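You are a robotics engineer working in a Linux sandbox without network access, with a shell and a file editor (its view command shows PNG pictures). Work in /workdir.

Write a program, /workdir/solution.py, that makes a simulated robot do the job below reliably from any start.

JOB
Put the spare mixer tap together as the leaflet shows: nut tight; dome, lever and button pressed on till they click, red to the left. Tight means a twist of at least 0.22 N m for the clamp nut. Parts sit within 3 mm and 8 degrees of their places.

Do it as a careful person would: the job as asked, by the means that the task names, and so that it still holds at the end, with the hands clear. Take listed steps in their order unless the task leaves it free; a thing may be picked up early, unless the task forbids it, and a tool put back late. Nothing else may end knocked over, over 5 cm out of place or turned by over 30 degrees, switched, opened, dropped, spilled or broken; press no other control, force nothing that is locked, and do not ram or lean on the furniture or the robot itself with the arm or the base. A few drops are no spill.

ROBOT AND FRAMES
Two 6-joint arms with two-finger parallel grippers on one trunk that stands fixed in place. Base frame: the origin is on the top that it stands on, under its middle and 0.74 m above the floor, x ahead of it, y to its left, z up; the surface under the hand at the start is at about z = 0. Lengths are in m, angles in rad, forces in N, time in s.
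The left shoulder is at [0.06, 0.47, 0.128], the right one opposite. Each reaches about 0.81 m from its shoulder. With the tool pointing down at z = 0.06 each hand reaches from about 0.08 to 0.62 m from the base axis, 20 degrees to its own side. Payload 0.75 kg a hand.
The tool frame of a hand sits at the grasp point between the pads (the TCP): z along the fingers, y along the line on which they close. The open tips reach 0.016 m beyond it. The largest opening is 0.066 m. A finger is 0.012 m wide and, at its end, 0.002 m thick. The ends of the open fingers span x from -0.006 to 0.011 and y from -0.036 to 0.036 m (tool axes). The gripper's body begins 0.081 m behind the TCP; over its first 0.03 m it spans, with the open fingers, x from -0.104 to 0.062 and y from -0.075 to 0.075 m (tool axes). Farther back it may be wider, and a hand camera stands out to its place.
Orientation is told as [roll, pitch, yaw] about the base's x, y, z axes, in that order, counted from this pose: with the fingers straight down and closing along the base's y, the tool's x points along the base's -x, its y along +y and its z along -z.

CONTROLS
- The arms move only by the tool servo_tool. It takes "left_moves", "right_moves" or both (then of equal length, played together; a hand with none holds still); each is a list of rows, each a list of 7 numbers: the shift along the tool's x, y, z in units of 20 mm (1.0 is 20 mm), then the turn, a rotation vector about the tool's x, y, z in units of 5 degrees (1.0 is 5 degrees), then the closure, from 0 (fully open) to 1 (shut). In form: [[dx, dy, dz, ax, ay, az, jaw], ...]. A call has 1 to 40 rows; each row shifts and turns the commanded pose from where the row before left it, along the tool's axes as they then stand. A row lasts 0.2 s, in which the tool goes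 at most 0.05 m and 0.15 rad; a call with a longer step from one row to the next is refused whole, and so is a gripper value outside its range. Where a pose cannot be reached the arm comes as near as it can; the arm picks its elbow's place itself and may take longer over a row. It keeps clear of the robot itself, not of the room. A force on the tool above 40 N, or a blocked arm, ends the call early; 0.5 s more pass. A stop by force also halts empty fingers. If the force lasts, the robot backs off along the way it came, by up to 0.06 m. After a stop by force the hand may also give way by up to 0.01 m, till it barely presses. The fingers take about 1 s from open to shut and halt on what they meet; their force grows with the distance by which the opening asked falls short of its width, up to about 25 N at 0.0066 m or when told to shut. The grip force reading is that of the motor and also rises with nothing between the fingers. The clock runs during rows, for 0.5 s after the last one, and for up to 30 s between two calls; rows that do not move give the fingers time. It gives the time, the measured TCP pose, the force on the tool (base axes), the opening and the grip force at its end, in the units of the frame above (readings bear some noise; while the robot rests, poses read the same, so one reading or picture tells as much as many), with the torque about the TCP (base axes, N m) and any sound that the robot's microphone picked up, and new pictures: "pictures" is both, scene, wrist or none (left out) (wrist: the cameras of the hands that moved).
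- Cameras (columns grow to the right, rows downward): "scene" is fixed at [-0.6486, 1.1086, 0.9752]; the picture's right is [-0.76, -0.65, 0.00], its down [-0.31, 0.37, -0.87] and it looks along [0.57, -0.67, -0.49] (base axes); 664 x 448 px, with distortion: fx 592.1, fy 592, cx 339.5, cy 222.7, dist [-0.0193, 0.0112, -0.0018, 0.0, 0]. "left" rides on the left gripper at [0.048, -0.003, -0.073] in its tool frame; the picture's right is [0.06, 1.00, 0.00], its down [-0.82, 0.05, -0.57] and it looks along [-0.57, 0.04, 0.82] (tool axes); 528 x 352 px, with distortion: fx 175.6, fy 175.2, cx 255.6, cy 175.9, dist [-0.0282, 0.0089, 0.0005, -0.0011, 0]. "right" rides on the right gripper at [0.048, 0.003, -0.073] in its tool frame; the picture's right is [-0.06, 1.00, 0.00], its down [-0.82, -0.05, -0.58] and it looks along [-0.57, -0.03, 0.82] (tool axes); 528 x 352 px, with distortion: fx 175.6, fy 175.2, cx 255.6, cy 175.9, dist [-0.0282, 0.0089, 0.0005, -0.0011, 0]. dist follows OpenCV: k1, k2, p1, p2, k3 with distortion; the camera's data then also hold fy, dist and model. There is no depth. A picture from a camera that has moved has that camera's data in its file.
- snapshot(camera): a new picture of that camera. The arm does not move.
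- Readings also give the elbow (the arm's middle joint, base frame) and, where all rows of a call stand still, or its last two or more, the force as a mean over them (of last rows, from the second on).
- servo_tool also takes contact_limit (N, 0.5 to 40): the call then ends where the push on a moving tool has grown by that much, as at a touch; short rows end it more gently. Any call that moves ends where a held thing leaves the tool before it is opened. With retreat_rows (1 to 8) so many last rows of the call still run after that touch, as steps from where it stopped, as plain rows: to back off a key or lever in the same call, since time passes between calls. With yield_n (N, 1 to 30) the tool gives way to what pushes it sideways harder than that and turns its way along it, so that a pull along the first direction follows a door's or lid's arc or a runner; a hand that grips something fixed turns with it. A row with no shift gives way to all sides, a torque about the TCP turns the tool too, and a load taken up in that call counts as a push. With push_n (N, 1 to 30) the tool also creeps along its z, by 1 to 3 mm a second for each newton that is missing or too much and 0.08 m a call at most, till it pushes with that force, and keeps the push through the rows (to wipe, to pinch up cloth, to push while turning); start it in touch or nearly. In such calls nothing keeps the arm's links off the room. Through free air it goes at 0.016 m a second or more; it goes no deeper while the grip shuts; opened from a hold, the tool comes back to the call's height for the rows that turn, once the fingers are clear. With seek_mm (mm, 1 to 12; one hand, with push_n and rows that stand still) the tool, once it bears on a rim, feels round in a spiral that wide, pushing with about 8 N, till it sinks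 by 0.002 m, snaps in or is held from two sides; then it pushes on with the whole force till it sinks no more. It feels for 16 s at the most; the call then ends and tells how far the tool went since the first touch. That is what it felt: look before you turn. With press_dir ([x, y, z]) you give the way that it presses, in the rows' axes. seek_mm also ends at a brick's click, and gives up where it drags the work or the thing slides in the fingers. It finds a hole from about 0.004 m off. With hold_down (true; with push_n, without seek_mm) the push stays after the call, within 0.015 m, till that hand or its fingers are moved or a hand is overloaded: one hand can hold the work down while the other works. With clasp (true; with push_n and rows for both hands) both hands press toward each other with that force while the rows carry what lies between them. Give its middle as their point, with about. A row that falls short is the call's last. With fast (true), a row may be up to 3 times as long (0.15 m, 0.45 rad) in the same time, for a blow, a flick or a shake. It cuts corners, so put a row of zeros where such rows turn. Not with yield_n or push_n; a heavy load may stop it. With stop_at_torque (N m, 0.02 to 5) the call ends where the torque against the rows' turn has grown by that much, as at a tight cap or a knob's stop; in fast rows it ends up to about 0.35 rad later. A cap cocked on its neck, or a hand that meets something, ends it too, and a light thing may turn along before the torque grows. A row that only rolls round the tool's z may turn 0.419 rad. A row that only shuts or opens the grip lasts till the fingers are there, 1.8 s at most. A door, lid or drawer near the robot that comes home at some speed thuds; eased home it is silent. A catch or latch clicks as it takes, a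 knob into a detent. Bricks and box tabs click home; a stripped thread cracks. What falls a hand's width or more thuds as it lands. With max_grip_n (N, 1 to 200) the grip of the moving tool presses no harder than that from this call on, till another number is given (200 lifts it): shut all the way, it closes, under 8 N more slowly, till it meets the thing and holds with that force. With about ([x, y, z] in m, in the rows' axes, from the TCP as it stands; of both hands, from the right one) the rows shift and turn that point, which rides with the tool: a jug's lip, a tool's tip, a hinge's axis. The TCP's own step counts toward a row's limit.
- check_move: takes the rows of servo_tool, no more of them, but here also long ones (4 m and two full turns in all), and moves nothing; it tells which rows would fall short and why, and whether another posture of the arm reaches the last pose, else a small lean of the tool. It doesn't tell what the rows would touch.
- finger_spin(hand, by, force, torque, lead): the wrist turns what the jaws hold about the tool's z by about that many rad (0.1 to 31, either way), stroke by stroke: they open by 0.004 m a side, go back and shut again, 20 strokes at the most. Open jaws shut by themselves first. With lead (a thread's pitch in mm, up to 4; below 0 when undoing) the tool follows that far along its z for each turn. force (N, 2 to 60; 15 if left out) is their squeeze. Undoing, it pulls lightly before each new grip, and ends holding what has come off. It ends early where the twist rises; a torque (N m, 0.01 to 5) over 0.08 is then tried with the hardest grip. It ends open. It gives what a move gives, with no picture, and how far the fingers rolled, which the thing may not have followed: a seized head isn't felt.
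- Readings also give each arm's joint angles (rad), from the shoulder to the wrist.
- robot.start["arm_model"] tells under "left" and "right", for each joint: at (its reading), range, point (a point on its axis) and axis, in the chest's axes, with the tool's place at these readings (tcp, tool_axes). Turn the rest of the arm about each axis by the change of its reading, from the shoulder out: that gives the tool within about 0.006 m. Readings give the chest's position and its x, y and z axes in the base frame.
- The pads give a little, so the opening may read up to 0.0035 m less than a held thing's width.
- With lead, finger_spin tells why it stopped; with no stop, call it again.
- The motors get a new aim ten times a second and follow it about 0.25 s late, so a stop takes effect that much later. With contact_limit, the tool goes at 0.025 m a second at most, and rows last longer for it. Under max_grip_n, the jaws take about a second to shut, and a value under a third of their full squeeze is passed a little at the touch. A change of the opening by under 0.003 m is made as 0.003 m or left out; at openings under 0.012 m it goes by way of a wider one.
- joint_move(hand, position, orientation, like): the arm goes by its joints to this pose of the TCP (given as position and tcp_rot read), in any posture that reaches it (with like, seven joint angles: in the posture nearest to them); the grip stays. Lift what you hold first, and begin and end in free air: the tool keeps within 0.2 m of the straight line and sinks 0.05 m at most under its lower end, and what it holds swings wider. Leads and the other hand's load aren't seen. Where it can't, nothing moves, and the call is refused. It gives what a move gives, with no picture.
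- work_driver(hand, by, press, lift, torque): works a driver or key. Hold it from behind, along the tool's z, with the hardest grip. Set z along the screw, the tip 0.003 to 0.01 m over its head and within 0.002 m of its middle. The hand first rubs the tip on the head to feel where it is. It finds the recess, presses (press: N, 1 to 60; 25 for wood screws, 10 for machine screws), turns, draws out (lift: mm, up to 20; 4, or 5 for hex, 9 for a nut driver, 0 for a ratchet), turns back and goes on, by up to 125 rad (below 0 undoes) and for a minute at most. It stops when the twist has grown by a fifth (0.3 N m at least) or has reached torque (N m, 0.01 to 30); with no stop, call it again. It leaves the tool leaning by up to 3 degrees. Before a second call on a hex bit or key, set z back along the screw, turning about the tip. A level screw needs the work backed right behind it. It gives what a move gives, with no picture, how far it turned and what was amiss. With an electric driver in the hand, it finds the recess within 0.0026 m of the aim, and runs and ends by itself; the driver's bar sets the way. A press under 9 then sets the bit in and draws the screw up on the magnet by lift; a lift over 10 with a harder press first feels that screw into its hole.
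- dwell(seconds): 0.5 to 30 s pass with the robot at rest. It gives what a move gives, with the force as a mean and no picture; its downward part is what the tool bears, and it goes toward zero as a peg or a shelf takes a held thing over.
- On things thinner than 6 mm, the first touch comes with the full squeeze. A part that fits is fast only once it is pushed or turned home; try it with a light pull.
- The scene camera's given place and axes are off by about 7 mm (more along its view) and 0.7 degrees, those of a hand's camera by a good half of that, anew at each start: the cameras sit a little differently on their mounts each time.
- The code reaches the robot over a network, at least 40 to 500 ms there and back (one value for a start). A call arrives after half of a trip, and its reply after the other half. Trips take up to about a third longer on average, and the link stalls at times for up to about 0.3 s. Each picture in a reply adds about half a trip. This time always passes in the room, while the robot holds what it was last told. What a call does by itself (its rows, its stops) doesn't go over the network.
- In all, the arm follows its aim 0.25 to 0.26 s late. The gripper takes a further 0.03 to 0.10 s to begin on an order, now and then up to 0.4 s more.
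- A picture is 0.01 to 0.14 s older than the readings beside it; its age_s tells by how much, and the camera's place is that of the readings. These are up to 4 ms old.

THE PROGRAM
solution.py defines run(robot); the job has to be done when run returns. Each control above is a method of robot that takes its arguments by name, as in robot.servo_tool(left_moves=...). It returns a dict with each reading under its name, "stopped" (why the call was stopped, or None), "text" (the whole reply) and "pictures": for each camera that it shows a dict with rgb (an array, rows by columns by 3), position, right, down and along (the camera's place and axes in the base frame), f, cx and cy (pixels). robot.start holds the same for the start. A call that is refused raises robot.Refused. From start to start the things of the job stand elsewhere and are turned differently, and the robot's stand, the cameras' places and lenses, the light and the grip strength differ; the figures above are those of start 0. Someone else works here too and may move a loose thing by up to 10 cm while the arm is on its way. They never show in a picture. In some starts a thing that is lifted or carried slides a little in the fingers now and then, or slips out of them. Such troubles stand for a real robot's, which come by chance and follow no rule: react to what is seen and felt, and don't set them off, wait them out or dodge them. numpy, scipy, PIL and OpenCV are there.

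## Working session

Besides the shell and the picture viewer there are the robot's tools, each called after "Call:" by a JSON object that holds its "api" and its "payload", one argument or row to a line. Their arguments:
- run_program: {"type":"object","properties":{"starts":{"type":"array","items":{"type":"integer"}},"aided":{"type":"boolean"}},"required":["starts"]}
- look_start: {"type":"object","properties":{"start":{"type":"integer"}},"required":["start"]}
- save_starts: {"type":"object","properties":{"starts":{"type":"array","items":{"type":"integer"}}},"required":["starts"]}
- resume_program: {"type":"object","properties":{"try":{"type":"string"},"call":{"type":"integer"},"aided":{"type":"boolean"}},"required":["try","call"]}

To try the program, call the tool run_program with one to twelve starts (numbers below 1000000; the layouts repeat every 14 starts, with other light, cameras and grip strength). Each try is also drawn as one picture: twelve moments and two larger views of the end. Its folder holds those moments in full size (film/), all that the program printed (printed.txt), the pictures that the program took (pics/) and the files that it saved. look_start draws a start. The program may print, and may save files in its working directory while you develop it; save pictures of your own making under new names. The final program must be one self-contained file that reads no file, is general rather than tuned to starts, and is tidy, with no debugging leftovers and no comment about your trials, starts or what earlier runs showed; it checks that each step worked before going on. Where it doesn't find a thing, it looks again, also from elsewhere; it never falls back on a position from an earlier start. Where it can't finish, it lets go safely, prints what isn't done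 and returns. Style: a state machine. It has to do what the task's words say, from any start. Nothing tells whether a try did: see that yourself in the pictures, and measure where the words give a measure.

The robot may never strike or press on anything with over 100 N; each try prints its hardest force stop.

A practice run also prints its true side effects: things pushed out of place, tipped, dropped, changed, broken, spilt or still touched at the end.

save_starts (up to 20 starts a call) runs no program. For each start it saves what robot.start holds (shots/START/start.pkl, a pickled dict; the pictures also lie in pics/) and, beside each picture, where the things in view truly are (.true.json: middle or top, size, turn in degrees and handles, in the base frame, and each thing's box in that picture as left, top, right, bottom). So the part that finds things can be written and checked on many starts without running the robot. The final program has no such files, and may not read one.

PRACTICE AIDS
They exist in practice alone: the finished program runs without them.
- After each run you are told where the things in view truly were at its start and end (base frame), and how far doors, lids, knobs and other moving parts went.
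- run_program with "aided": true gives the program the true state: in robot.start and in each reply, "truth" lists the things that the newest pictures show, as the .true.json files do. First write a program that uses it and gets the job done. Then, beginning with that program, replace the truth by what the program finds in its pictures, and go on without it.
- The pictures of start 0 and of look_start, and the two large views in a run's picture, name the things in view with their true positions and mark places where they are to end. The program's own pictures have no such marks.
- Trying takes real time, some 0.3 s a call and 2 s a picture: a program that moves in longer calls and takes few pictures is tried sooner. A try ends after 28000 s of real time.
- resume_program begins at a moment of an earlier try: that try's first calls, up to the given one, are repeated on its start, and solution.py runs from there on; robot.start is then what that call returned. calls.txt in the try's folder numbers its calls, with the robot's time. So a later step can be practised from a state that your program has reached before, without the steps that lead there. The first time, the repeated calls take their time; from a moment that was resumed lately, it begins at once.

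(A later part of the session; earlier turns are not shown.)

```bash
cd /workdir && ls && cat build.sh && wc -l src/*.py dev.py x3.py y.py && cat src/a_geom.py src/b_shapes.py
```

```text
ba1.py
ba2.py
base.py
build.sh
crop.py
dev.py
e1.py
e2.py
e3.py
ef.py
em.py
fing.py
fitp.py
kin.py
kp.py
lagp.py
mk.sh
mont.py
ov.py
pics
plot.py
runs
shots
sol.py
solution.py
src
start0
sysid.py
t1.py
t2.py
t3.py
t4.py
v
x1.py
x2.py
x3.py
y.py
#!/bin/bash
# build.sh [extra files]: sol.py = library, solution.py = library + extras
cat /workdir/src/*.py > /workdir/sol.py
cat /workdir/sol.py "$@" > /workdir/solution.py
   97 src/a_geom.py
  135 src/b_shapes.py
  104 src/c_shot.py
   91 src/d_belief.py
  133 src/e_hand.py
  112 src/e_move.py
  106 src/f_track.py
   40 dev.py
   74 x3.py
   17 y.py
  909 total
"""Puts the spare mixer tap together.

The hand cameras follow the outlines of the parts.  One Kalman filter holds where the parts are and how far
each arm truly is from its readings, and all moves are planned in these true places.  A state machine takes
part after part through: find, pick, line up, put on, fasten, check.

Lengths are in mm and angles in rad; poses are 4 x 4 matrices.  In a part's own frame z is up, the origin
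is the middle of its foot, and the front of the tap lies toward -y.
"""
from dataclasses import dataclass, field
from enum import Enum, auto
from functools import cached_property

import cv2
import numpy as np
from scipy.spatial.transform import Rotation


# ---------------------------------------------------------------- geometry

UP = np.array([0.0, 0.0, 1.0])
FINGERS_DOWN = np.diag([-1.0, 1.0, -1.0])


def rotation(vector):
    return cv2.Rodrigues(np.array(vector, float))[0]


def rotation_vector(matrix):
    return Rotation.from_matrix(matrix).as_rotvec()


def pose(position=(0, 0, 0), axes=np.eye(3)):
    result = np.eye(4)
    result[:3, :3], result[:3, 3] = axes, position
    return result


def turned(yaw):
    return pose(axes=rotation(UP * yaw))


def raised(frame, height):
    return pose(UP * height) @ frame


def nudge(step):
    """The pose of a small shift and turn, given as six numbers."""
    return pose(step[:3], rotation(step[3:]))


def difference(goal, frame):
    """The shift and turn, in base axes, that lead from a frame to a goal."""
    return np.r_[goal[:3, 3] - frame[:3, 3], rotation_vector(goal[:3, :3] @ frame[:3, :3].T)]


def inverse(frame):
    return pose(-frame[:3, :3].T @ frame[:3, 3], frame[:3, :3].T)


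def placed(frame, points):
    return np.asarray(points, float) @ frame[:3, :3].T + frame[:3, 3]


def twist_map(frame):
    """Maps a nudge of a frame to a twist about the base's origin."""
    result = np.zeros((6, 6))
    result[:3, :3] = result[3:, 3:] = frame[:3, :3]
    result[:3, 3:] = np.cross(frame[:3, 3], frame[:3, :3].T).T
    return result


def yaw_of(frame):
    return np.arctan2(frame[1, 0] - frame[0, 1], frame[0, 0] + frame[1, 1])


def tilt_of(frame):
    return np.arccos(np.clip(frame[2, 2], -1, 1))


def wrap(angle):
    return (angle + np.pi) % (2 * np.pi) - np.pi


def heading(yaw):
    return np.array([np.cos(yaw), np.sin(yaw), 0.0])


def unit(vectors):
    return vectors / (np.linalg.norm(vectors, axis=-1, keepdims=True) + 1e-12)


def tool_axes(yaw, lean):
    """Fingers down, leaning their tips toward the heading yaw and closing across it."""
    return rotation(UP * yaw) @ rotation([0, -lean, 0]) @ FINGERS_DOWN


# ---------------------------------------------------------------- shapes

@dataclass
class Edge:
    """Points on an edge.  Seen from outside, the material lies to the left of the tangents."""
    points: np.ndarray
    tangents: np.ndarray
    look: str
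    facing: np.ndarray = None       # if given, a point counts only where this vector is toward the eye

    def moved(self, frame):
        return Edge(placed(frame, self.points), self.tangents @ frame[:3, :3].T, self.look)


@dataclass
class Tube:
    """A solid round its frame's z.  It hides what is behind it; with a look, its flanks are edges."""
    inner: float
    outer: float
    bottom: float
    top: float
    look: str = None
    frame: np.ndarray = field(default_factory=pose)

    def flanks(self, eye):
        eye = placed(inverse(self.frame), eye)
        distance = np.hypot(eye[0], eye[1])
        if self.look is None or distance < self.outer + 2:
            return []
        toward, half = np.arctan2(eye[1], eye[0]), np.arccos(self.outer / distance)
        edges = []
        for side in (-1, 1):
            foot = self.outer * heading(toward + side * half)
            ends = placed(self.frame, [foot + UP * self.bottom, foot + UP * self.top][::side])
            edges.append(line(*ends, self.look))
        return edges

    def hides(self, points, eye, margin):
        back = inverse(self.frame)
        points = placed(back, points)
        rays = placed(back, eye) - points + 1e-9
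        a = (self.bottom - margin - points[:, 2]) / rays[:, 2]
        b = (self.top + margin - points[:, 2]) / rays[:, 2]
        enter, leave = np.maximum(np.minimum(a, b), 0), np.minimum(np.maximum(a, b), 1)
        nearest = np.clip(-(points[:, :2] * rays[:, :2]).sum(1) / (rays[:, :2] ** 2).sum(1), enter, leave)
        radii = [np.linalg.norm(points[:, :2] + t[:, None] * rays[:, :2], axis=1) for t in (nearest, enter, leave)]
        return (leave > enter) & (radii[0] < self.outer + margin) & (np.maximum(*radii[1:]) > self.inner - margin)


@dataclass
class Shape:
    edges: list
    tubes: list = ()

    def outline(self, eye):
        """Points, tangents, looks and edge numbers of what an eye in the shape's frame can see of it."""
        edges = self.edges + [edge for tube in self.tubes for edge in tube.flanks(eye)]
        points = np.vstack([edge.points for edge in edges])
        number = np.repeat(np.arange(len(edges)), [len(edge.points) for edge in edges])
        seen = np.concatenate([np.ones(len(edge.points), bool) if edge.facing is None
                               else (edge.facing * (eye - edge.points)).sum(1) > 0 for edge in edges])
        for tube in self.tubes:
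            seen &= ~tube.hides(points, eye, -0.3)
        looks = np.array([edge.look for edge in edges])[number]
        return points[seen], np.vstack([edge.tangents for edge in edges])[seen], looks[seen], number[seen]


def circle(radius, z, look, side=0, gap=0.0):
    """A negative radius makes a hole's edge.  side 1 keeps the near half and -1 the far half; gap leaves the front out."""
    count = int(np.clip(1.7 * abs(radius), 20, 44))
    angles = (np.arange(count) + 0.5) * 2 * np.pi / count
    angles = angles[np.abs(wrap(angles + np.pi / 2)) > gap]
    outward = np.c_[np.cos(angles), np.sin(angles), 0 * angles]
    return Edge(abs(radius) * outward + UP * z, np.sign(radius) * np.cross(UP, outward), look,
                side * outward if side else None)


def line(start, end, look, facing=None):
    start, end = np.array(start, float), np.array(end, float)
    count = int(np.clip(np.linalg.norm(end - start) / 3, 3, 22))
    share = (np.arange(count)[:, None] + 1) / (count + 1)
    return Edge(start + share * (end - start), np.tile(unit(end - start), (count, 1)), look,
                None if facing is None else np.tile(facing, (count, 1)))


def polyline(corners, look, facing=None):
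    return [line(start, end, look, facing) for start, end in zip(corners, corners[1:])]


def rectangle(half_x, half_y, z, look, side=0, corner=0.0):
    edges = []
    for quarter in range(4):
        outward, along = heading(quarter * np.pi / 2), heading((quarter + 1) * np.pi / 2)
        out, half = (half_y, half_x - corner) if quarter % 2 else (half_x, half_y - corner)
        middle = out * outward + UP * z
        edges.append(line(middle - half * along, middle + half * along, look, side * outward if side else None))
    return edges


def bar(radius, start, end, look=None):
    """A round bar that lies in the plane x = 0."""
    along = unit(np.subtract(end, start))
    axes = np.column_stack([[1, 0, 0], np.cross(along, [1, 0, 0]), along])
    return Tube(0, radius, 0, np.linalg.norm(np.subtract(end, start)), look, pose(start, axes))


BOARD_TOP, BODY_TOP = 30.0, 108.0

BODY = Shape([circle(20.8, 106.3, "any", -1, gap=0.25), circle(-18.05, BODY_TOP, "any", gap=0.25),
              circle(20.7, 31.2, "any"), circle(20.6, 55.5, "line"), circle(20.6, 83.6, "line"),
              line([3.5, -20.5, 88], [3.5, -20.5, 106], "any"), line([-3.5, -20.5, 88], [-3.5, -20.5, 106], "any"),
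              *rectangle(89.7, 69.7, BOARD_TOP, "any")],
             [Tube(18.05, 20.7, BOARD_TOP, 106.5, "any")])
TRAY = Shape(rectangle(99.2, 139.2, 11, "hue", -1, 15) + rectangle(96.9, 136.9, 1.5, "hue", 1, 15))
SEAL = Shape([circle(27.6, 4, "dark", -1), circle(27.6, 0, "dark", 1), circle(-21.2, 4, "dark", 1)], [Tube(21.2, 27.5, 0, 4)])
PLINTH = Shape([circle(27.6, 10, "any"), circle(-21.4, 10, "any")], [Tube(21.5, 27.5, 0, 10)])
RING = Shape([circle(26.4, 4.8, "light"), circle(-21.2, 4.8, "light")], [Tube(21.3, 26.3, 0, 4.8)])
SPOUT = Shape([circle(26.4, 40, "any"), circle(-21.1, 40, "any"), circle(26.4, 0, "any", 1),
               circle(11.1, 54, "any").moved(pose((0, -139.5, 0)))],
              [Tube(21.1, 26.4, 0, 40, "any"), bar(7.4, (0, -32, 22.4), (0, -126, 45.7), "any"),
               Tube(0, 11, 22, 54, frame=pose((0, -139.5, 0)))])
CARTRIDGE = Shape([circle(17.4, 37, "blue"), circle(17.2, 1, "blue", 1), circle(12, 50, "light"),
                   circle(-12, 37, "blue", 1), *rectangle(4.4, 4.4, 64, "light"),
                   *polyline([(-2.8, -19.5, 36), (-2.8, -19.5, 17), (2.8, -19.5, 17), (2.8, -19.5, 36)], "light", (0, -1, 0))],
                  [Tube(0, 17.2, 0, 37, "blue"), Tube(0, 12, 37, 50), Tube(0, 4.4, 50, 64)])
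NUT = Shape([circle(24.1, 16, "any", -1), circle(-12.4, 16, "any"), circle(27.2, 0, "any", 1)],
            [Tube(12.5, 24, 0, 16), Tube(12.5, 27, 0, 3)])
DOME = Shape([circle(-12.5, 22, "any"), circle(28.2, 14, "any")], [Tube(12.7, 28, 0, 14), Tube(12.7, 18, 14, 21)])
LEVER = Shape([circle(7.1, 27.5, "light"), circle(21.4, 18.3, "any", gap=0.5), circle(18, 23, "any"),
               *polyline([(-7.7, -25, 18.5), (-7.7, -86, 26.8), (7.7, -86, 26.8), (7.7, -25, 18.5)], "any")],
              [Tube(0, 21.4, 0, 18.3), Tube(0, 18, 18.3, 23), Tube(0, 7, 23, 27.5)])
BUTTON = Shape([circle(9.75, 11, "dark"), circle(12.05, 10, "light", -1), line([0, 9, 11], [0, -9, 11], "blue")],
               [Tube(0, 12, 0, 10)])
```

```bash
cd /workdir && cat src/c_shot.py src/d_belief.py src/e_hand.py
```

```text
# ---------------------------------------------------------------- pictures

# The edge of a finger as a hand camera sees it: tool axes, with y counted from the pad's face.
FINGER = np.array([(15.23, 17.79, -20.0), (8.03, 0.42, 17.5), (-1.67, -0.12, 16.07), (-22.8, 5.77, -41.92)])
STEP = 0.5      # pixels between the samples of a profile across an edge


def finger_corners(opening):
    right = FINGER + [0, opening / 2, 0]
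    return right, (right * [1, -1, 1])[::-1]


def sample(image, spots):
    spots = spots.astype(np.float32)
    return cv2.remap(image, spots[..., 0], spots[..., 1], cv2.INTER_LINEAR, borderMode=cv2.BORDER_REPLICATE)


class Shot:
    """One picture of a hand camera."""

    def __init__(self, hand, picture):
        self.hand = hand
        self.rgb = picture["rgb"]
        self.focal = np.array([picture["f"], picture["fy"]]) * 0.994
        self.middle = np.array([picture["cx"], picture["cy"]])
        self.distortion = picture["dist"]
        self.image = cv2.GaussianBlur(self.rgb.astype(np.float32), (0, 0), 0.7)
        logs = np.log(self.image + 12)
        self.hue = 150 * (logs - logs.mean(2, keepdims=True))

    def pixels(self, points):
        """Where points, given in the camera's frame, appear."""
        depth = np.maximum(points[..., 2], 1.0)
        x, y = points[..., 0] / depth, points[..., 1] / depth
        square = np.minimum(x * x + y * y, 6)
        k1, k2, p1, p2, _ = self.distortion
        gain = 1 + k1 * square + k2 * square * square
        bent = np.stack([x * gain + 2 * p1 * x * y + p2 * (square + 2 * x * x),
                         y * gain + 2 * p2 * x * y + p1 * (square + 2 * y * y)], -1)
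        return bent * self.focal + self.middle

    @cached_property
    def free(self):
        """Mask of the pixels that show neither the fingers nor the picture's border."""
        mask = np.ones(self.rgb.shape[:2], np.uint8)
        for corners in finger_corners(self.hand.opening):
            a, b, c, d = self.pixels(placed(inverse(self.hand.mount()), corners))
            wedge = [b, c, c + 600 * unit(d - c), b + 600 * unit(a - b)]
            cv2.fillConvexPoly(mask, np.round(wedge).astype(np.int32), 0)
        return cv2.erode(mask, np.ones((7, 7), np.uint8), borderValue=0)

    def shows(self, spots):
        index = np.clip(np.round(spots), 0, np.array(self.free.shape[::-1]) - 1).astype(int)
        return self.free[index[..., 1], index[..., 0]] > 0

    def profiles(self, spots, inward, looks, reach):
        """How strong an edge of the wanted look is, from -reach to reach pixels across each spot."""
        offsets = np.arange(-reach - 2, reach + 2 + STEP / 2, STEP)
        across = spots[:, None] + offsets[:, None] * inward[:, None]
        along = inward[:, None, ::-1] * [1, -1]
        colour, hue = (sum(sample(image, across + k * along) for k in (-1, 0, 1)) / 3
                       for image in (self.image, self.hue))
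        rise, hue_rise = ((values[:, 6:-2] - values[:, 2:-6]) / 2 for values in (colour, hue))
        size, light = np.linalg.norm(rise, axis=2), colour.sum(2) / 1.7
        agrees = {"any": True, "light": rise[..., 1:].sum(2) > 0, "dark": rise.sum(2) < 0,
                  "blue": hue_rise[..., 2] > hue_rise[..., 0]}
        strength = {look: size * sign for look, sign in agrees.items()}
        strength["hue"] = np.linalg.norm(hue_rise, axis=2)
        strength["line"] = np.maximum(np.minimum(light[:, :-8], light[:, 8:]) - light[:, 4:-4], 0)
        return np.array([strength[look][row] for row, look in enumerate(looks)])


def nearest_peaks(profiles, expected, width):
    """Offset and strength of the edge that each profile has near the expected offset."""
    before, here, after = profiles[:, :-2], profiles[:, 1:-1], profiles[:, 2:]
    offsets = (np.arange(here.shape[1]) - (here.shape[1] - 1) / 2) * STEP
    offsets = offsets + STEP * np.clip(0.5 * (after - before) / (2 * here - before - after + 1e-6), -1, 1)
    here = here * ((here >= before) & (here > after))
    best = (np.sqrt(here) * np.exp(-0.5 * ((offsets - expected[:, None]) / width) ** 2)).argmax(1)
    rows = np.arange(len(profiles))
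    return offsets[rows, best], here[rows, best]


def best_guess(profiles, jacobian, covariance):
    """The likely step that brings most points of an outline onto edges, by a random search that narrows."""
    random = np.random.default_rng(0)
    values, vectors = np.linalg.eigh(covariance)
    root = vectors * np.sqrt(np.maximum(values, 0))
    motion = (jacobian @ root / STEP).astype(np.float32)
    crest = profiles / (profiles + 8)
    crest = (crest - cv2.GaussianBlur(crest, (25, 1), 6)).astype(np.float32)
    values, vectors = np.linalg.eigh(motion.T @ motion / len(motion))
    guesses = 1.3 * random.normal(size=(2400, 6))
    rows = np.arange(len(profiles))
    for blur in (3.0, 2.0, 1.2, 0.8):
        table = cv2.GaussianBlur(crest, (13, 1), blur)
        columns = np.clip(guesses @ motion.T + table.shape[1] / 2, 0, table.shape[1] - 1).astype(int)
        score = table[rows, columns].sum(1) - 0.12 * (guesses ** 2).sum(1)
        best = guesses[np.argsort(-score)[:40]]
        spread = vectors * np.minimum(0.6 * blur / np.sqrt(np.maximum(values, 1e-9)), 0.15 * blur)
        guesses = np.vstack([best, np.repeat(best, 30, 0) + random.normal(size=(1200, 6)) @ spread.T])
    return root @ best[0]


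# ---------------------------------------------------------------- what is believed

class Belief:
    """Mean and covariance of all errors: those of the arms and of the things' places."""

    SIZE = 160

    def __init__(self):
        self.mean, self.cov, self.used = np.zeros(self.SIZE), np.zeros((self.SIZE, self.SIZE)), 0

    def add(self, sigmas):
        slot = slice(self.used, self.used + len(sigmas))
        self.used = slot.stop
        self.reset(slot, sigmas)
        return slot

    def reset(self, slot, sigmas):
        self.mean[slot] = self.cov[slot] = self.cov[:, slot] = 0
        self.loosen(slot, sigmas)

    def loosen(self, slot, sigmas):
        self.cov[slot, slot] += np.diag(np.square(sigmas))

    def fade(self, slot, keep, sigmas):
        self.mean[slot] *= keep
        self.cov[slot] *= keep
        self.cov[:, slot] *= keep
        self.loosen(slot, np.sqrt(1 - keep ** 2) * np.array(sigmas))

    def gain(self, jacobian, information):
        spread = self.cov @ jacobian.T
        return spread @ np.linalg.inv(np.eye(len(jacobian)) + information @ jacobian @ spread)

    def narrow(self, jacobian, information):
        self.cov -= self.gain(jacobian, information) @ information @ jacobian @ self.cov
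        self.cov = (self.cov + self.cov.T) / 2

    def measure(self, jacobian, surprise, sigmas):
        information = np.diag(1 / np.square(sigmas))
        self.mean += self.gain(jacobian, information) @ information @ surprise
        self.narrow(jacobian, information)


def doubt(across, height=None, tilt=0.0, yaw=0.0):
    """Standard deviations of a pose."""
    return np.array([across, across, across if height is None else height, tilt, tilt, yaw])


class Thing:
    """Something with a shape that lies on the table, or rides on a hand or on another thing."""

    def __init__(self, belief, name, shape):
        self.belief, self.name, self.shape = belief, name, shape
        self.slot = belief.add(np.zeros(6))
        self.parent = self.base = None

    @property
    def known(self):
        return self.base is not None

    def put(self, base, sigmas, parent=None):
        self.base, self.parent = base, parent
        self.belief.reset(self.slot, sigmas)

    def loosen(self, sigmas):
        self.belief.loosen(self.slot, sigmas)

    def local(self):
        return self.base @ nudge(self.belief.mean[self.slot])

    def pose(self):
        return self.parent.pose() @ self.local() if self.parent else self.local()

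    def jacobian(self):
        result = self.parent.jacobian() if self.parent else np.zeros((6, Belief.SIZE))
        result[:, self.slot] += twist_map(self.pose())
        return result

    def hand_over(self, parent, sigmas):
        """Lets the thing ride on another parent from where it is now."""
        frame, jacobian = self.pose(), self.jacobian()
        if parent:
            jacobian = jacobian - parent.jacobian()
        change = np.eye(Belief.SIZE)
        change[self.slot] = np.linalg.solve(twist_map(frame), jacobian)
        self.belief.cov = change @ self.belief.cov @ change.T
        self.belief.mean[self.slot] = 0
        self.base, self.parent = inverse(parent.pose()) @ frame if parent else frame, parent
        self.loosen(sigmas)


# ---------------------------------------------------------------- arms

JOINTS = [0, 1, 3, 4, 5, 6]
WIDEST = 66.0


class Chain:
    """An arm as its readings tell it."""

    def __init__(self, start, side):
        model, chest = start["arm_model"][side], np.array(start["chest position"])
        self.rest = np.array(model["at"])[JOINTS]
        self.points = 1000 * (np.array(model["point"])[JOINTS] + chest)
        self.axes = unit(np.array(model["axis"])[JOINTS])
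        self.tool = pose(1000 * (model["tcp"] + chest), Rotation.from_matrix(np.transpose(model["tool_axes"])).as_matrix())
        self.limits = np.array(model["range"])[JOINTS] + [0.12, -0.12]
        self.limits[2, 0] = 0.42

    def forward(self, joints):
        """The tool's pose, and a point on each joint's axis with that axis."""
        turn, shift, points, axes = np.eye(3), np.zeros(3), [], []
        for point, axis, angle in zip(self.points, self.axes, joints - self.rest):
            point, axis = turn @ point + shift, turn @ axis
            step = rotation(axis * angle)
            turn, shift = step @ turn, step @ (shift - point) + point
            points.append(point)
            axes.append(axis)
        return pose(shift, turn) @ self.tool, np.array(points), np.array(axes)

    def solve(self, goal, joints):
        """Joint angles near the given ones that bring the tool to the goal, or None."""
        scale = np.array([1, 1, 1, 300, 300, 300])
        for _ in range(40):
            tool, points, axes = self.forward(joints)
            error = difference(goal, tool) * scale
            if np.abs(error).max() < 1e-3:
                return joints
            jacobian = np.vstack([np.cross(axes, tool[:3, 3] - points).T, 300 * axes.T])
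            step = np.linalg.solve(jacobian.T @ jacobian + np.eye(6), jacobian.T @ error)
            joints = joints + step * min(1, 0.4 / np.abs(step).max())
        return None

    def loads(self, joints):
        """A rough measure, in N m, of the arm's weight on each joint."""
        tool, points, axes = self.forward(joints)
        middles = (points[1] + points[2]) / 2, (points[2] + points[4]) / 2, (points[4] + tool[:3, 3]) / 2
        return sum(0.0085 * (np.cross(UP, middle - points) * axes).sum(1) * (np.arange(6) <= last)
                   for middle, last in zip(middles, (1, 2, 5)))


class Arm:
    """Where a hand and its camera truly are."""

    WANDER = np.array([0.8, 0.8, 0.8, 0.004, 0.004, 0.004])

    def __init__(self, start, side, belief):
        self.side, self.belief = side, belief
        self.sign = 1 if side == "left" else -1
        self.chain = Chain(start, side)
        self.offset, self.sag = belief.add([0.03] * 6), belief.add([0.012] * 6)
        self.stand, self.wander = belief.add(doubt(3, 3, 0.006, 0.006)), belief.add(self.WANDER)
        self.mounting = belief.add([4, 3, 4.5, 0.004, 0.004, 0.004])
        s = self.sign
        axes = np.transpose([(0.0599 * s, 0.9982, 0), (-0.8167, 0.0489 * s, -0.575), (-0.5739, 0.0346 * s, 0.8182)])
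        self.drawn_mount = pose((47.6, -2.8 * s, -73.5), Rotation.from_matrix(axes).as_matrix())
        self.joints = self.chain.rest
        self.read(start)

    def read(self, reply):
        axes = Rotation.from_euler("xyz", reply[self.side + "_tcp_rot"]).as_matrix() @ FINGERS_DOWN
        self.reading = pose(1000 * np.array(reply[self.side + "_position"]), axes)
        self.opening = 1000 * reply[self.side + "_grip_width"]
        coarse = np.array(reply[self.side + "_joint angles"])[JOINTS]
        joints = self.chain.solve(self.reading, coarse)
        joints = coarse if joints is None else joints
        self.belief.fade(self.wander, np.exp(-np.linalg.norm(joints - self.joints) / 1.5 - 0.002), self.WANDER)
        self.joints, self.loads = joints, self.chain.loads(joints)

    def bent(self, joints, loads):
        return joints + self.belief.mean[self.offset] + self.belief.mean[self.sag] * loads

    def footing(self):
        shoulder = pose(self.chain.points[1])
        return shoulder @ nudge(self.belief.mean[self.stand]) @ inverse(shoulder)

    def pose(self):
        tool = self.chain.forward(self.bent(self.joints, self.loads))[0]
        return self.footing() @ tool @ nudge(self.belief.mean[self.wander])

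    def jacobian(self):
        _, points, axes = self.chain.forward(self.bent(self.joints, self.loads))
        result = np.zeros((6, Belief.SIZE))
        result[:, self.offset] = np.vstack([np.cross(points, axes).T, axes.T])
        result[:, self.sag] = result[:, self.offset] * self.loads
        result[:, self.stand] = twist_map(pose(self.chain.points[1]))
        result[:, self.wander] = twist_map(self.pose())
        return result

    def mount(self):
        error = self.belief.mean[self.mounting]
        return pose(self.drawn_mount[:3, 3] + error[:3], rotation(error[3:]) @ self.drawn_mount[:3, :3])

    def camera(self):
        return self.pose() @ self.mount()

    def camera_jacobian(self):
        result = self.jacobian()
        result[:, self.mounting] = twist_map(self.pose() @ pose(self.mount()[:3, 3]))
        return result

    def joints_for(self, goal, joints):
        """The readings, near the given ones, at which the tool is truly at the goal; None if out of reach."""
        wanted = inverse(self.footing()) @ goal @ inverse(nudge(self.belief.mean[self.wander]))
        bent = self.chain.solve(wanted, joints)
        if bent is None:
            return None
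        joints = bent
        for _ in range(3):
            joints = joints + bent - self.bent(joints, self.chain.loads(joints))
        inside = (joints > self.chain.limits[:, 0]) & (joints < self.chain.limits[:, 1])
        return joints if inside.all() else None

    def outward(self, point):
        """The heading from the shoulder to a point."""
        return np.arctan2(*(point - self.chain.points[1])[1::-1])

    def posture(self, goal):
        """As joints_for, from any posture."""
        outward, yaw = self.outward(goal[:3, 3]), np.arctan2(-goal[0, 1], goal[1, 1])
        seed = np.array([-self.sign * outward, 0.1, 1.6, 0, 1.4, self.sign * wrap(yaw - outward)])
        return self.joints_for(goal, seed)
```

```bash
cd /workdir && cat src/e_move.py src/f_track.py
```

```text
class Trouble(Exception):
    """A step did not go as planned."""


class Hand(Arm):
    """Moves an arm in true places, making up for the friction in its joints."""

    def __init__(self, robot, side, belief):
        super().__init__(robot.start, side, belief)
        self.robot = robot
        self.command, self.slack, self.jaw = self.reading, self.joints, 0.0
        self.play = np.zeros((2, 6))
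        self.heard = ""

    def call(self, control, **arguments):
        reply = getattr(self.robot, control)(**arguments)
        self.read(reply)
        self.heard += reply["text"]
        if "now the measured" in reply["text"]:
            self.command, self.slack = self.reading, self.joints + self.friction(self.joints)[0]
        return reply

    def send(self, commands, **options):
        """Plays commanded joint angles as rows.  Returns the last reply."""
        rows, ends, last = [], [], self.command
        for command in commands:
            step = difference(self.chain.forward(command)[0], last)
            count = int(max(np.linalg.norm(step[:3]) / 45, np.linalg.norm(step[3:]) / 0.14)) + 1
            for _ in range(count):
                back = last[:3, :3].T / count
                rows.append([*map(float, back @ step[:3] / 20), *map(float, np.degrees(back @ step[3:]) / 5), self.jaw])
                last = pose(last[:3, 3] + step[:3] / count, rotation(step[3:] / count) @ last[:3, :3])
                ends.append(last)
        for first in range(0, len(rows), 40):
            self.command = ends[first:first + 40][-1]
            reply = self.call("servo_tool", **{self.side + "_moves": rows[first:first + 40]}, **options)
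            if reply["stopped"]:
                break
        return reply

    def shot(self):
        return Shot(self, self.send([self.slack], pictures="wrist")["pictures"][self.side])

    def path(self, start, end, pace):
        """Joint angles along a straight line, in steps of about pace that start and end gently."""
        first, last = self.chain.forward(start)[0][:3, 3], self.chain.forward(end)[0][:3, 3]
        count = int(1.3 * max(np.linalg.norm(last - first) / pace, np.abs(end - start).max() / 0.13)) + 1
        shares = np.arange(1, count + 1) / count
        path = []
        for share in (shares + 0.5 - 0.5 * np.cos(np.pi * shares)) / 2:
            between = start + share * (end - start)
            joints = self.chain.solve(pose(first + share * (last - first), self.chain.forward(between)[0][:3, :3]), between)
            path.append(between if joints is None or joints[2] < 0.35 else joints)
        return path

    def friction(self, joints):
        """The middle and half the width of the band in which a command leaves shoulder and elbow at rest."""
        _, shoulder, elbow = self.chain.loads(joints)[:3]
        return (np.array([0, 11 - 2.35 * shoulder, 22 - 6.8 * elbow, 0, 0, 0]) / 1000,
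                np.array([2.2, 7.5 + 1.6 * abs(shoulder), 7, 3.5, 3.5, 3.5]) / 1000)

    def aim(self, goal):
        joints = self.posture(goal)
        if joints is None:
            raise Trouble(f"a pose is out of the {self.side} hand's reach")
        return joints

    def move(self, *goals, pace=30.0, onward=False):
        """Takes the tool through true poses to within a few mm, and leaves its joints slack."""
        path = [self.joints]
        for goal in goals:
            path += self.path(path[-1], self.aim(goal), pace)
        bias = onward * (self.slack - self.joints - self.friction(self.joints)[0])
        commands, lead = [], np.zeros(6)
        for before, joints in zip(path, path[1:]):
            (middle, half), step = self.friction(joints), joints - before
            lead = lead + (np.sign(step) * half - lead) * (1 - np.exp(-np.abs(step) / 0.003))
            commands.append(joints + middle + bias + lead)
        self.slack = path[-1] + middle + bias
        self.play[:] = 0
        return not self.send(commands + [commands[-1], self.slack])["stopped"]

    def levers(self):
        """How the TCP shifts with each joint."""
        tool, points, axes = self.chain.forward(self.joints)
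        return np.cross(axes, tool[:3, 3] - points).T

    def trim(self, offset, joints=(0, 1, 4), rows=1, learn=0.8):
        """Shifts the tool a little with three joints alone, learning how much play each has."""
        joints = list(joints)
        levers, before = self.levers()[:, joints], self.reading[:3, 3]
        wanted = np.linalg.solve(levers, offset)
        way = np.sign(wanted) * (np.abs(wanted) * np.linalg.norm(levers, axis=0) > 0.15)
        side = (way > 0).astype(int)
        pulse = self.slack.copy()
        pulse[joints] += way * (np.abs(wanted) + self.friction(self.joints)[1][joints] + self.play[side, joints])
        self.send([pulse] * rows)
        moved = np.linalg.solve(levers, self.reading[:3, 3] - before)
        self.slack = self.slack.copy()
        self.slack[joints] += moved
        self.play[side, joints] += learn * way * (wanted - moved)

    def lead(self):
        """How far the command lies below the place at which it would leave the tool slack."""
        slack = self.chain.forward(self.joints + self.friction(self.joints)[0])[0]
        return slack[2, 3] - self.command[2, 3]

    def grip(self, opening, force=200):
        self.jaw = float(np.clip(1 - opening / WIDEST, 0, 1))
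        self.send([self.slack], max_grip_n=force)


# ---------------------------------------------------------------- following outlines

class Outline:
    """A thing's edges as a picture should show them, and how they move when the thing does."""

    def __init__(self, thing, shot, others):
        camera, frame = shot.hand.camera(), thing.pose()
        to_camera = inverse(camera) @ frame
        points, tangents, looks, number = thing.shape.outline(inverse(to_camera)[:3, 3])
        self.possible = len(points)
        near = placed(to_camera, points)
        spots = shot.pixels(near)
        seen = shot.shows(spots) & (near[:, 2] > 25)
        for other in others:
            if other is not thing and other.known and other.shape.tubes and seen.any():
                to_other = inverse(other.pose())
                inside, eye = placed(to_other @ frame, points), placed(to_other, camera[:3, 3])
                for tube in other.shape.tubes:
                    seen &= ~tube.hides(inside, eye, 0.5 if other.parent is not thing.parent else -0.2)
        self.points, self.spots, self.looks, self.number = points[seen], spots[seen], looks[seen], number[seen]
        self.tangents = tangents[seen]
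        slopes = np.stack([shot.pixels(near[seen] + 0.01 * axis) - self.spots for axis in to_camera[:3, :3].T], 1) / 0.01
        self.inward = unit(np.einsum("nk,nki->ni", self.tangents, slopes))[:, ::-1] * [1, -1]
        pull = np.einsum("nki,ni->nk", slopes, self.inward)
        self.motion = np.c_[pull, np.cross(self.points, pull)]
        self.jacobian = np.linalg.solve(twist_map(frame), thing.jacobian() - shot.hand.camera_jacobian())


def normal_equations(motion, offsets, weights, number):
    """Least squares in which each edge may lie a little to one side as a whole."""
    information, pull = motion.T @ (motion * weights[:, None]), motion.T @ (weights * offsets)
    for edge in np.unique(number):
        w = weights * (number == edge)
        common, total = motion.T @ w, w.sum() + 1 / 0.25 ** 2
        information -= np.outer(common, common) / total
        pull -= common * (w @ offsets) / total
    return information, pull


def track(thing, shot, others, least=0.45):
    """Fits a thing's outline to a picture.  Returns the share of it that was found, or None if it is out of view.

    The belief takes the fit over only if that share is at least the given one."""
    belief = thing.belief
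    prior = belief.mean.copy()
    for turn, width in enumerate((1.8, 1.3, 1.0)):
        outline = Outline(thing, shot, others)
        if len(outline.spots) < 14:
            belief.mean = prior
            return None
        motion, jacobian = outline.motion, outline.jacobian
        covariance = jacobian @ belief.cov @ jacobian.T
        spread = np.sqrt(np.maximum(((motion @ covariance) * motion).sum(1), 0)).max() if turn == 0 else 0
        profiles = shot.profiles(outline.spots, outline.inward, outline.looks, int(min(3 * spread + 4, 45)))
        step = best_guess(profiles, motion, covariance) if spread > 0.7 else np.zeros(6)
        offsets, strength = nearest_peaks(profiles, motion @ step, width)
        drift = jacobian @ (prior - belief.mean)
        for _ in range(3):
            found = strength ** 2 / (strength ** 2 + 5.0 ** 2) / (1 + ((offsets - motion @ step) / (0.55 * width)) ** 2) ** 2
            information, pull = normal_equations(motion, offsets, found / 0.45 ** 2, outline.number)
            change = belief.gain(jacobian, information) @ (pull - information @ drift)
            step = drift + jacobian @ change
        belief.mean = prior + change
    share = np.mean((strength > 3) & (np.abs(offsets - motion @ step) < 0.8))
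    if share >= least:
        belief.narrow(jacobian, information)
    else:
        belief.mean = prior
    return share


def calibrate(shot):
    """Finds how the camera sits on its hand from the outline of the open fingers."""
    hand, belief = shot.hand, shot.hand.belief
    edges = [line(a, b, "dark") for corners in finger_corners(hand.opening) for a, b in zip(corners, corners[1:])]
    points, tangents = np.vstack([e.points for e in edges]), np.vstack([e.tangents for e in edges])
    shade = np.log(np.minimum(shot.image.max(2), 110) + 10)

    def project():
        to_camera = inverse(hand.mount())
        spots = shot.pixels(placed(to_camera, points))
        slopes = np.stack([shot.pixels(placed(to_camera, points + 0.01 * axis)) - spots for axis in np.eye(3)], 1) / 0.01
        return spots, slopes, unit(np.einsum("nk,nki->ni", tangents, slopes))[:, ::-1] * [1, -1]

    prior = belief.mean.copy()
    shift = belief.mean[hand.mounting][:3]
    for span in (14, 3):
        spots, slopes, inward = project()
        grid = np.stack(np.meshgrid(*[np.linspace(-span, span, 17)] * 3), -1).reshape(-1, 3)
        moved = spots - np.einsum("gk,nki->gni", grid, slopes)
        contrast = np.clip(sample(shade, moved - 2 * inward) - sample(shade, moved + 2 * inward), 0, 0.7)
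        shift += grid[contrast.mean(1).argmax()]
    jacobian = np.eye(Belief.SIZE)[hand.mounting]
    for width in (2.0, 1.2, 1.0):
        spots, slopes, inward = project()
        pull = -np.einsum("nki,ni->nk", slopes, inward)
        motion = np.c_[pull, np.cross(points - hand.mount()[:3, 3], pull)]
        offsets, strength = nearest_peaks(shot.profiles(spots, inward, ["dark"] * len(spots), 4), 0 * spots[:, 0], width)
        weights = (strength > 5) / (1 + (offsets / (0.55 * width)) ** 2) ** 2 / 0.6 ** 2
        information = motion.T @ (motion * weights[:, None])
        surprise = motion.T @ (weights * offsets) - information @ jacobian @ (prior - belief.mean)
        belief.mean = prior + belief.gain(jacobian, information) @ surprise
    belief.narrow(jacobian, information)
    return np.mean(np.abs(offsets) < 0.8)
```

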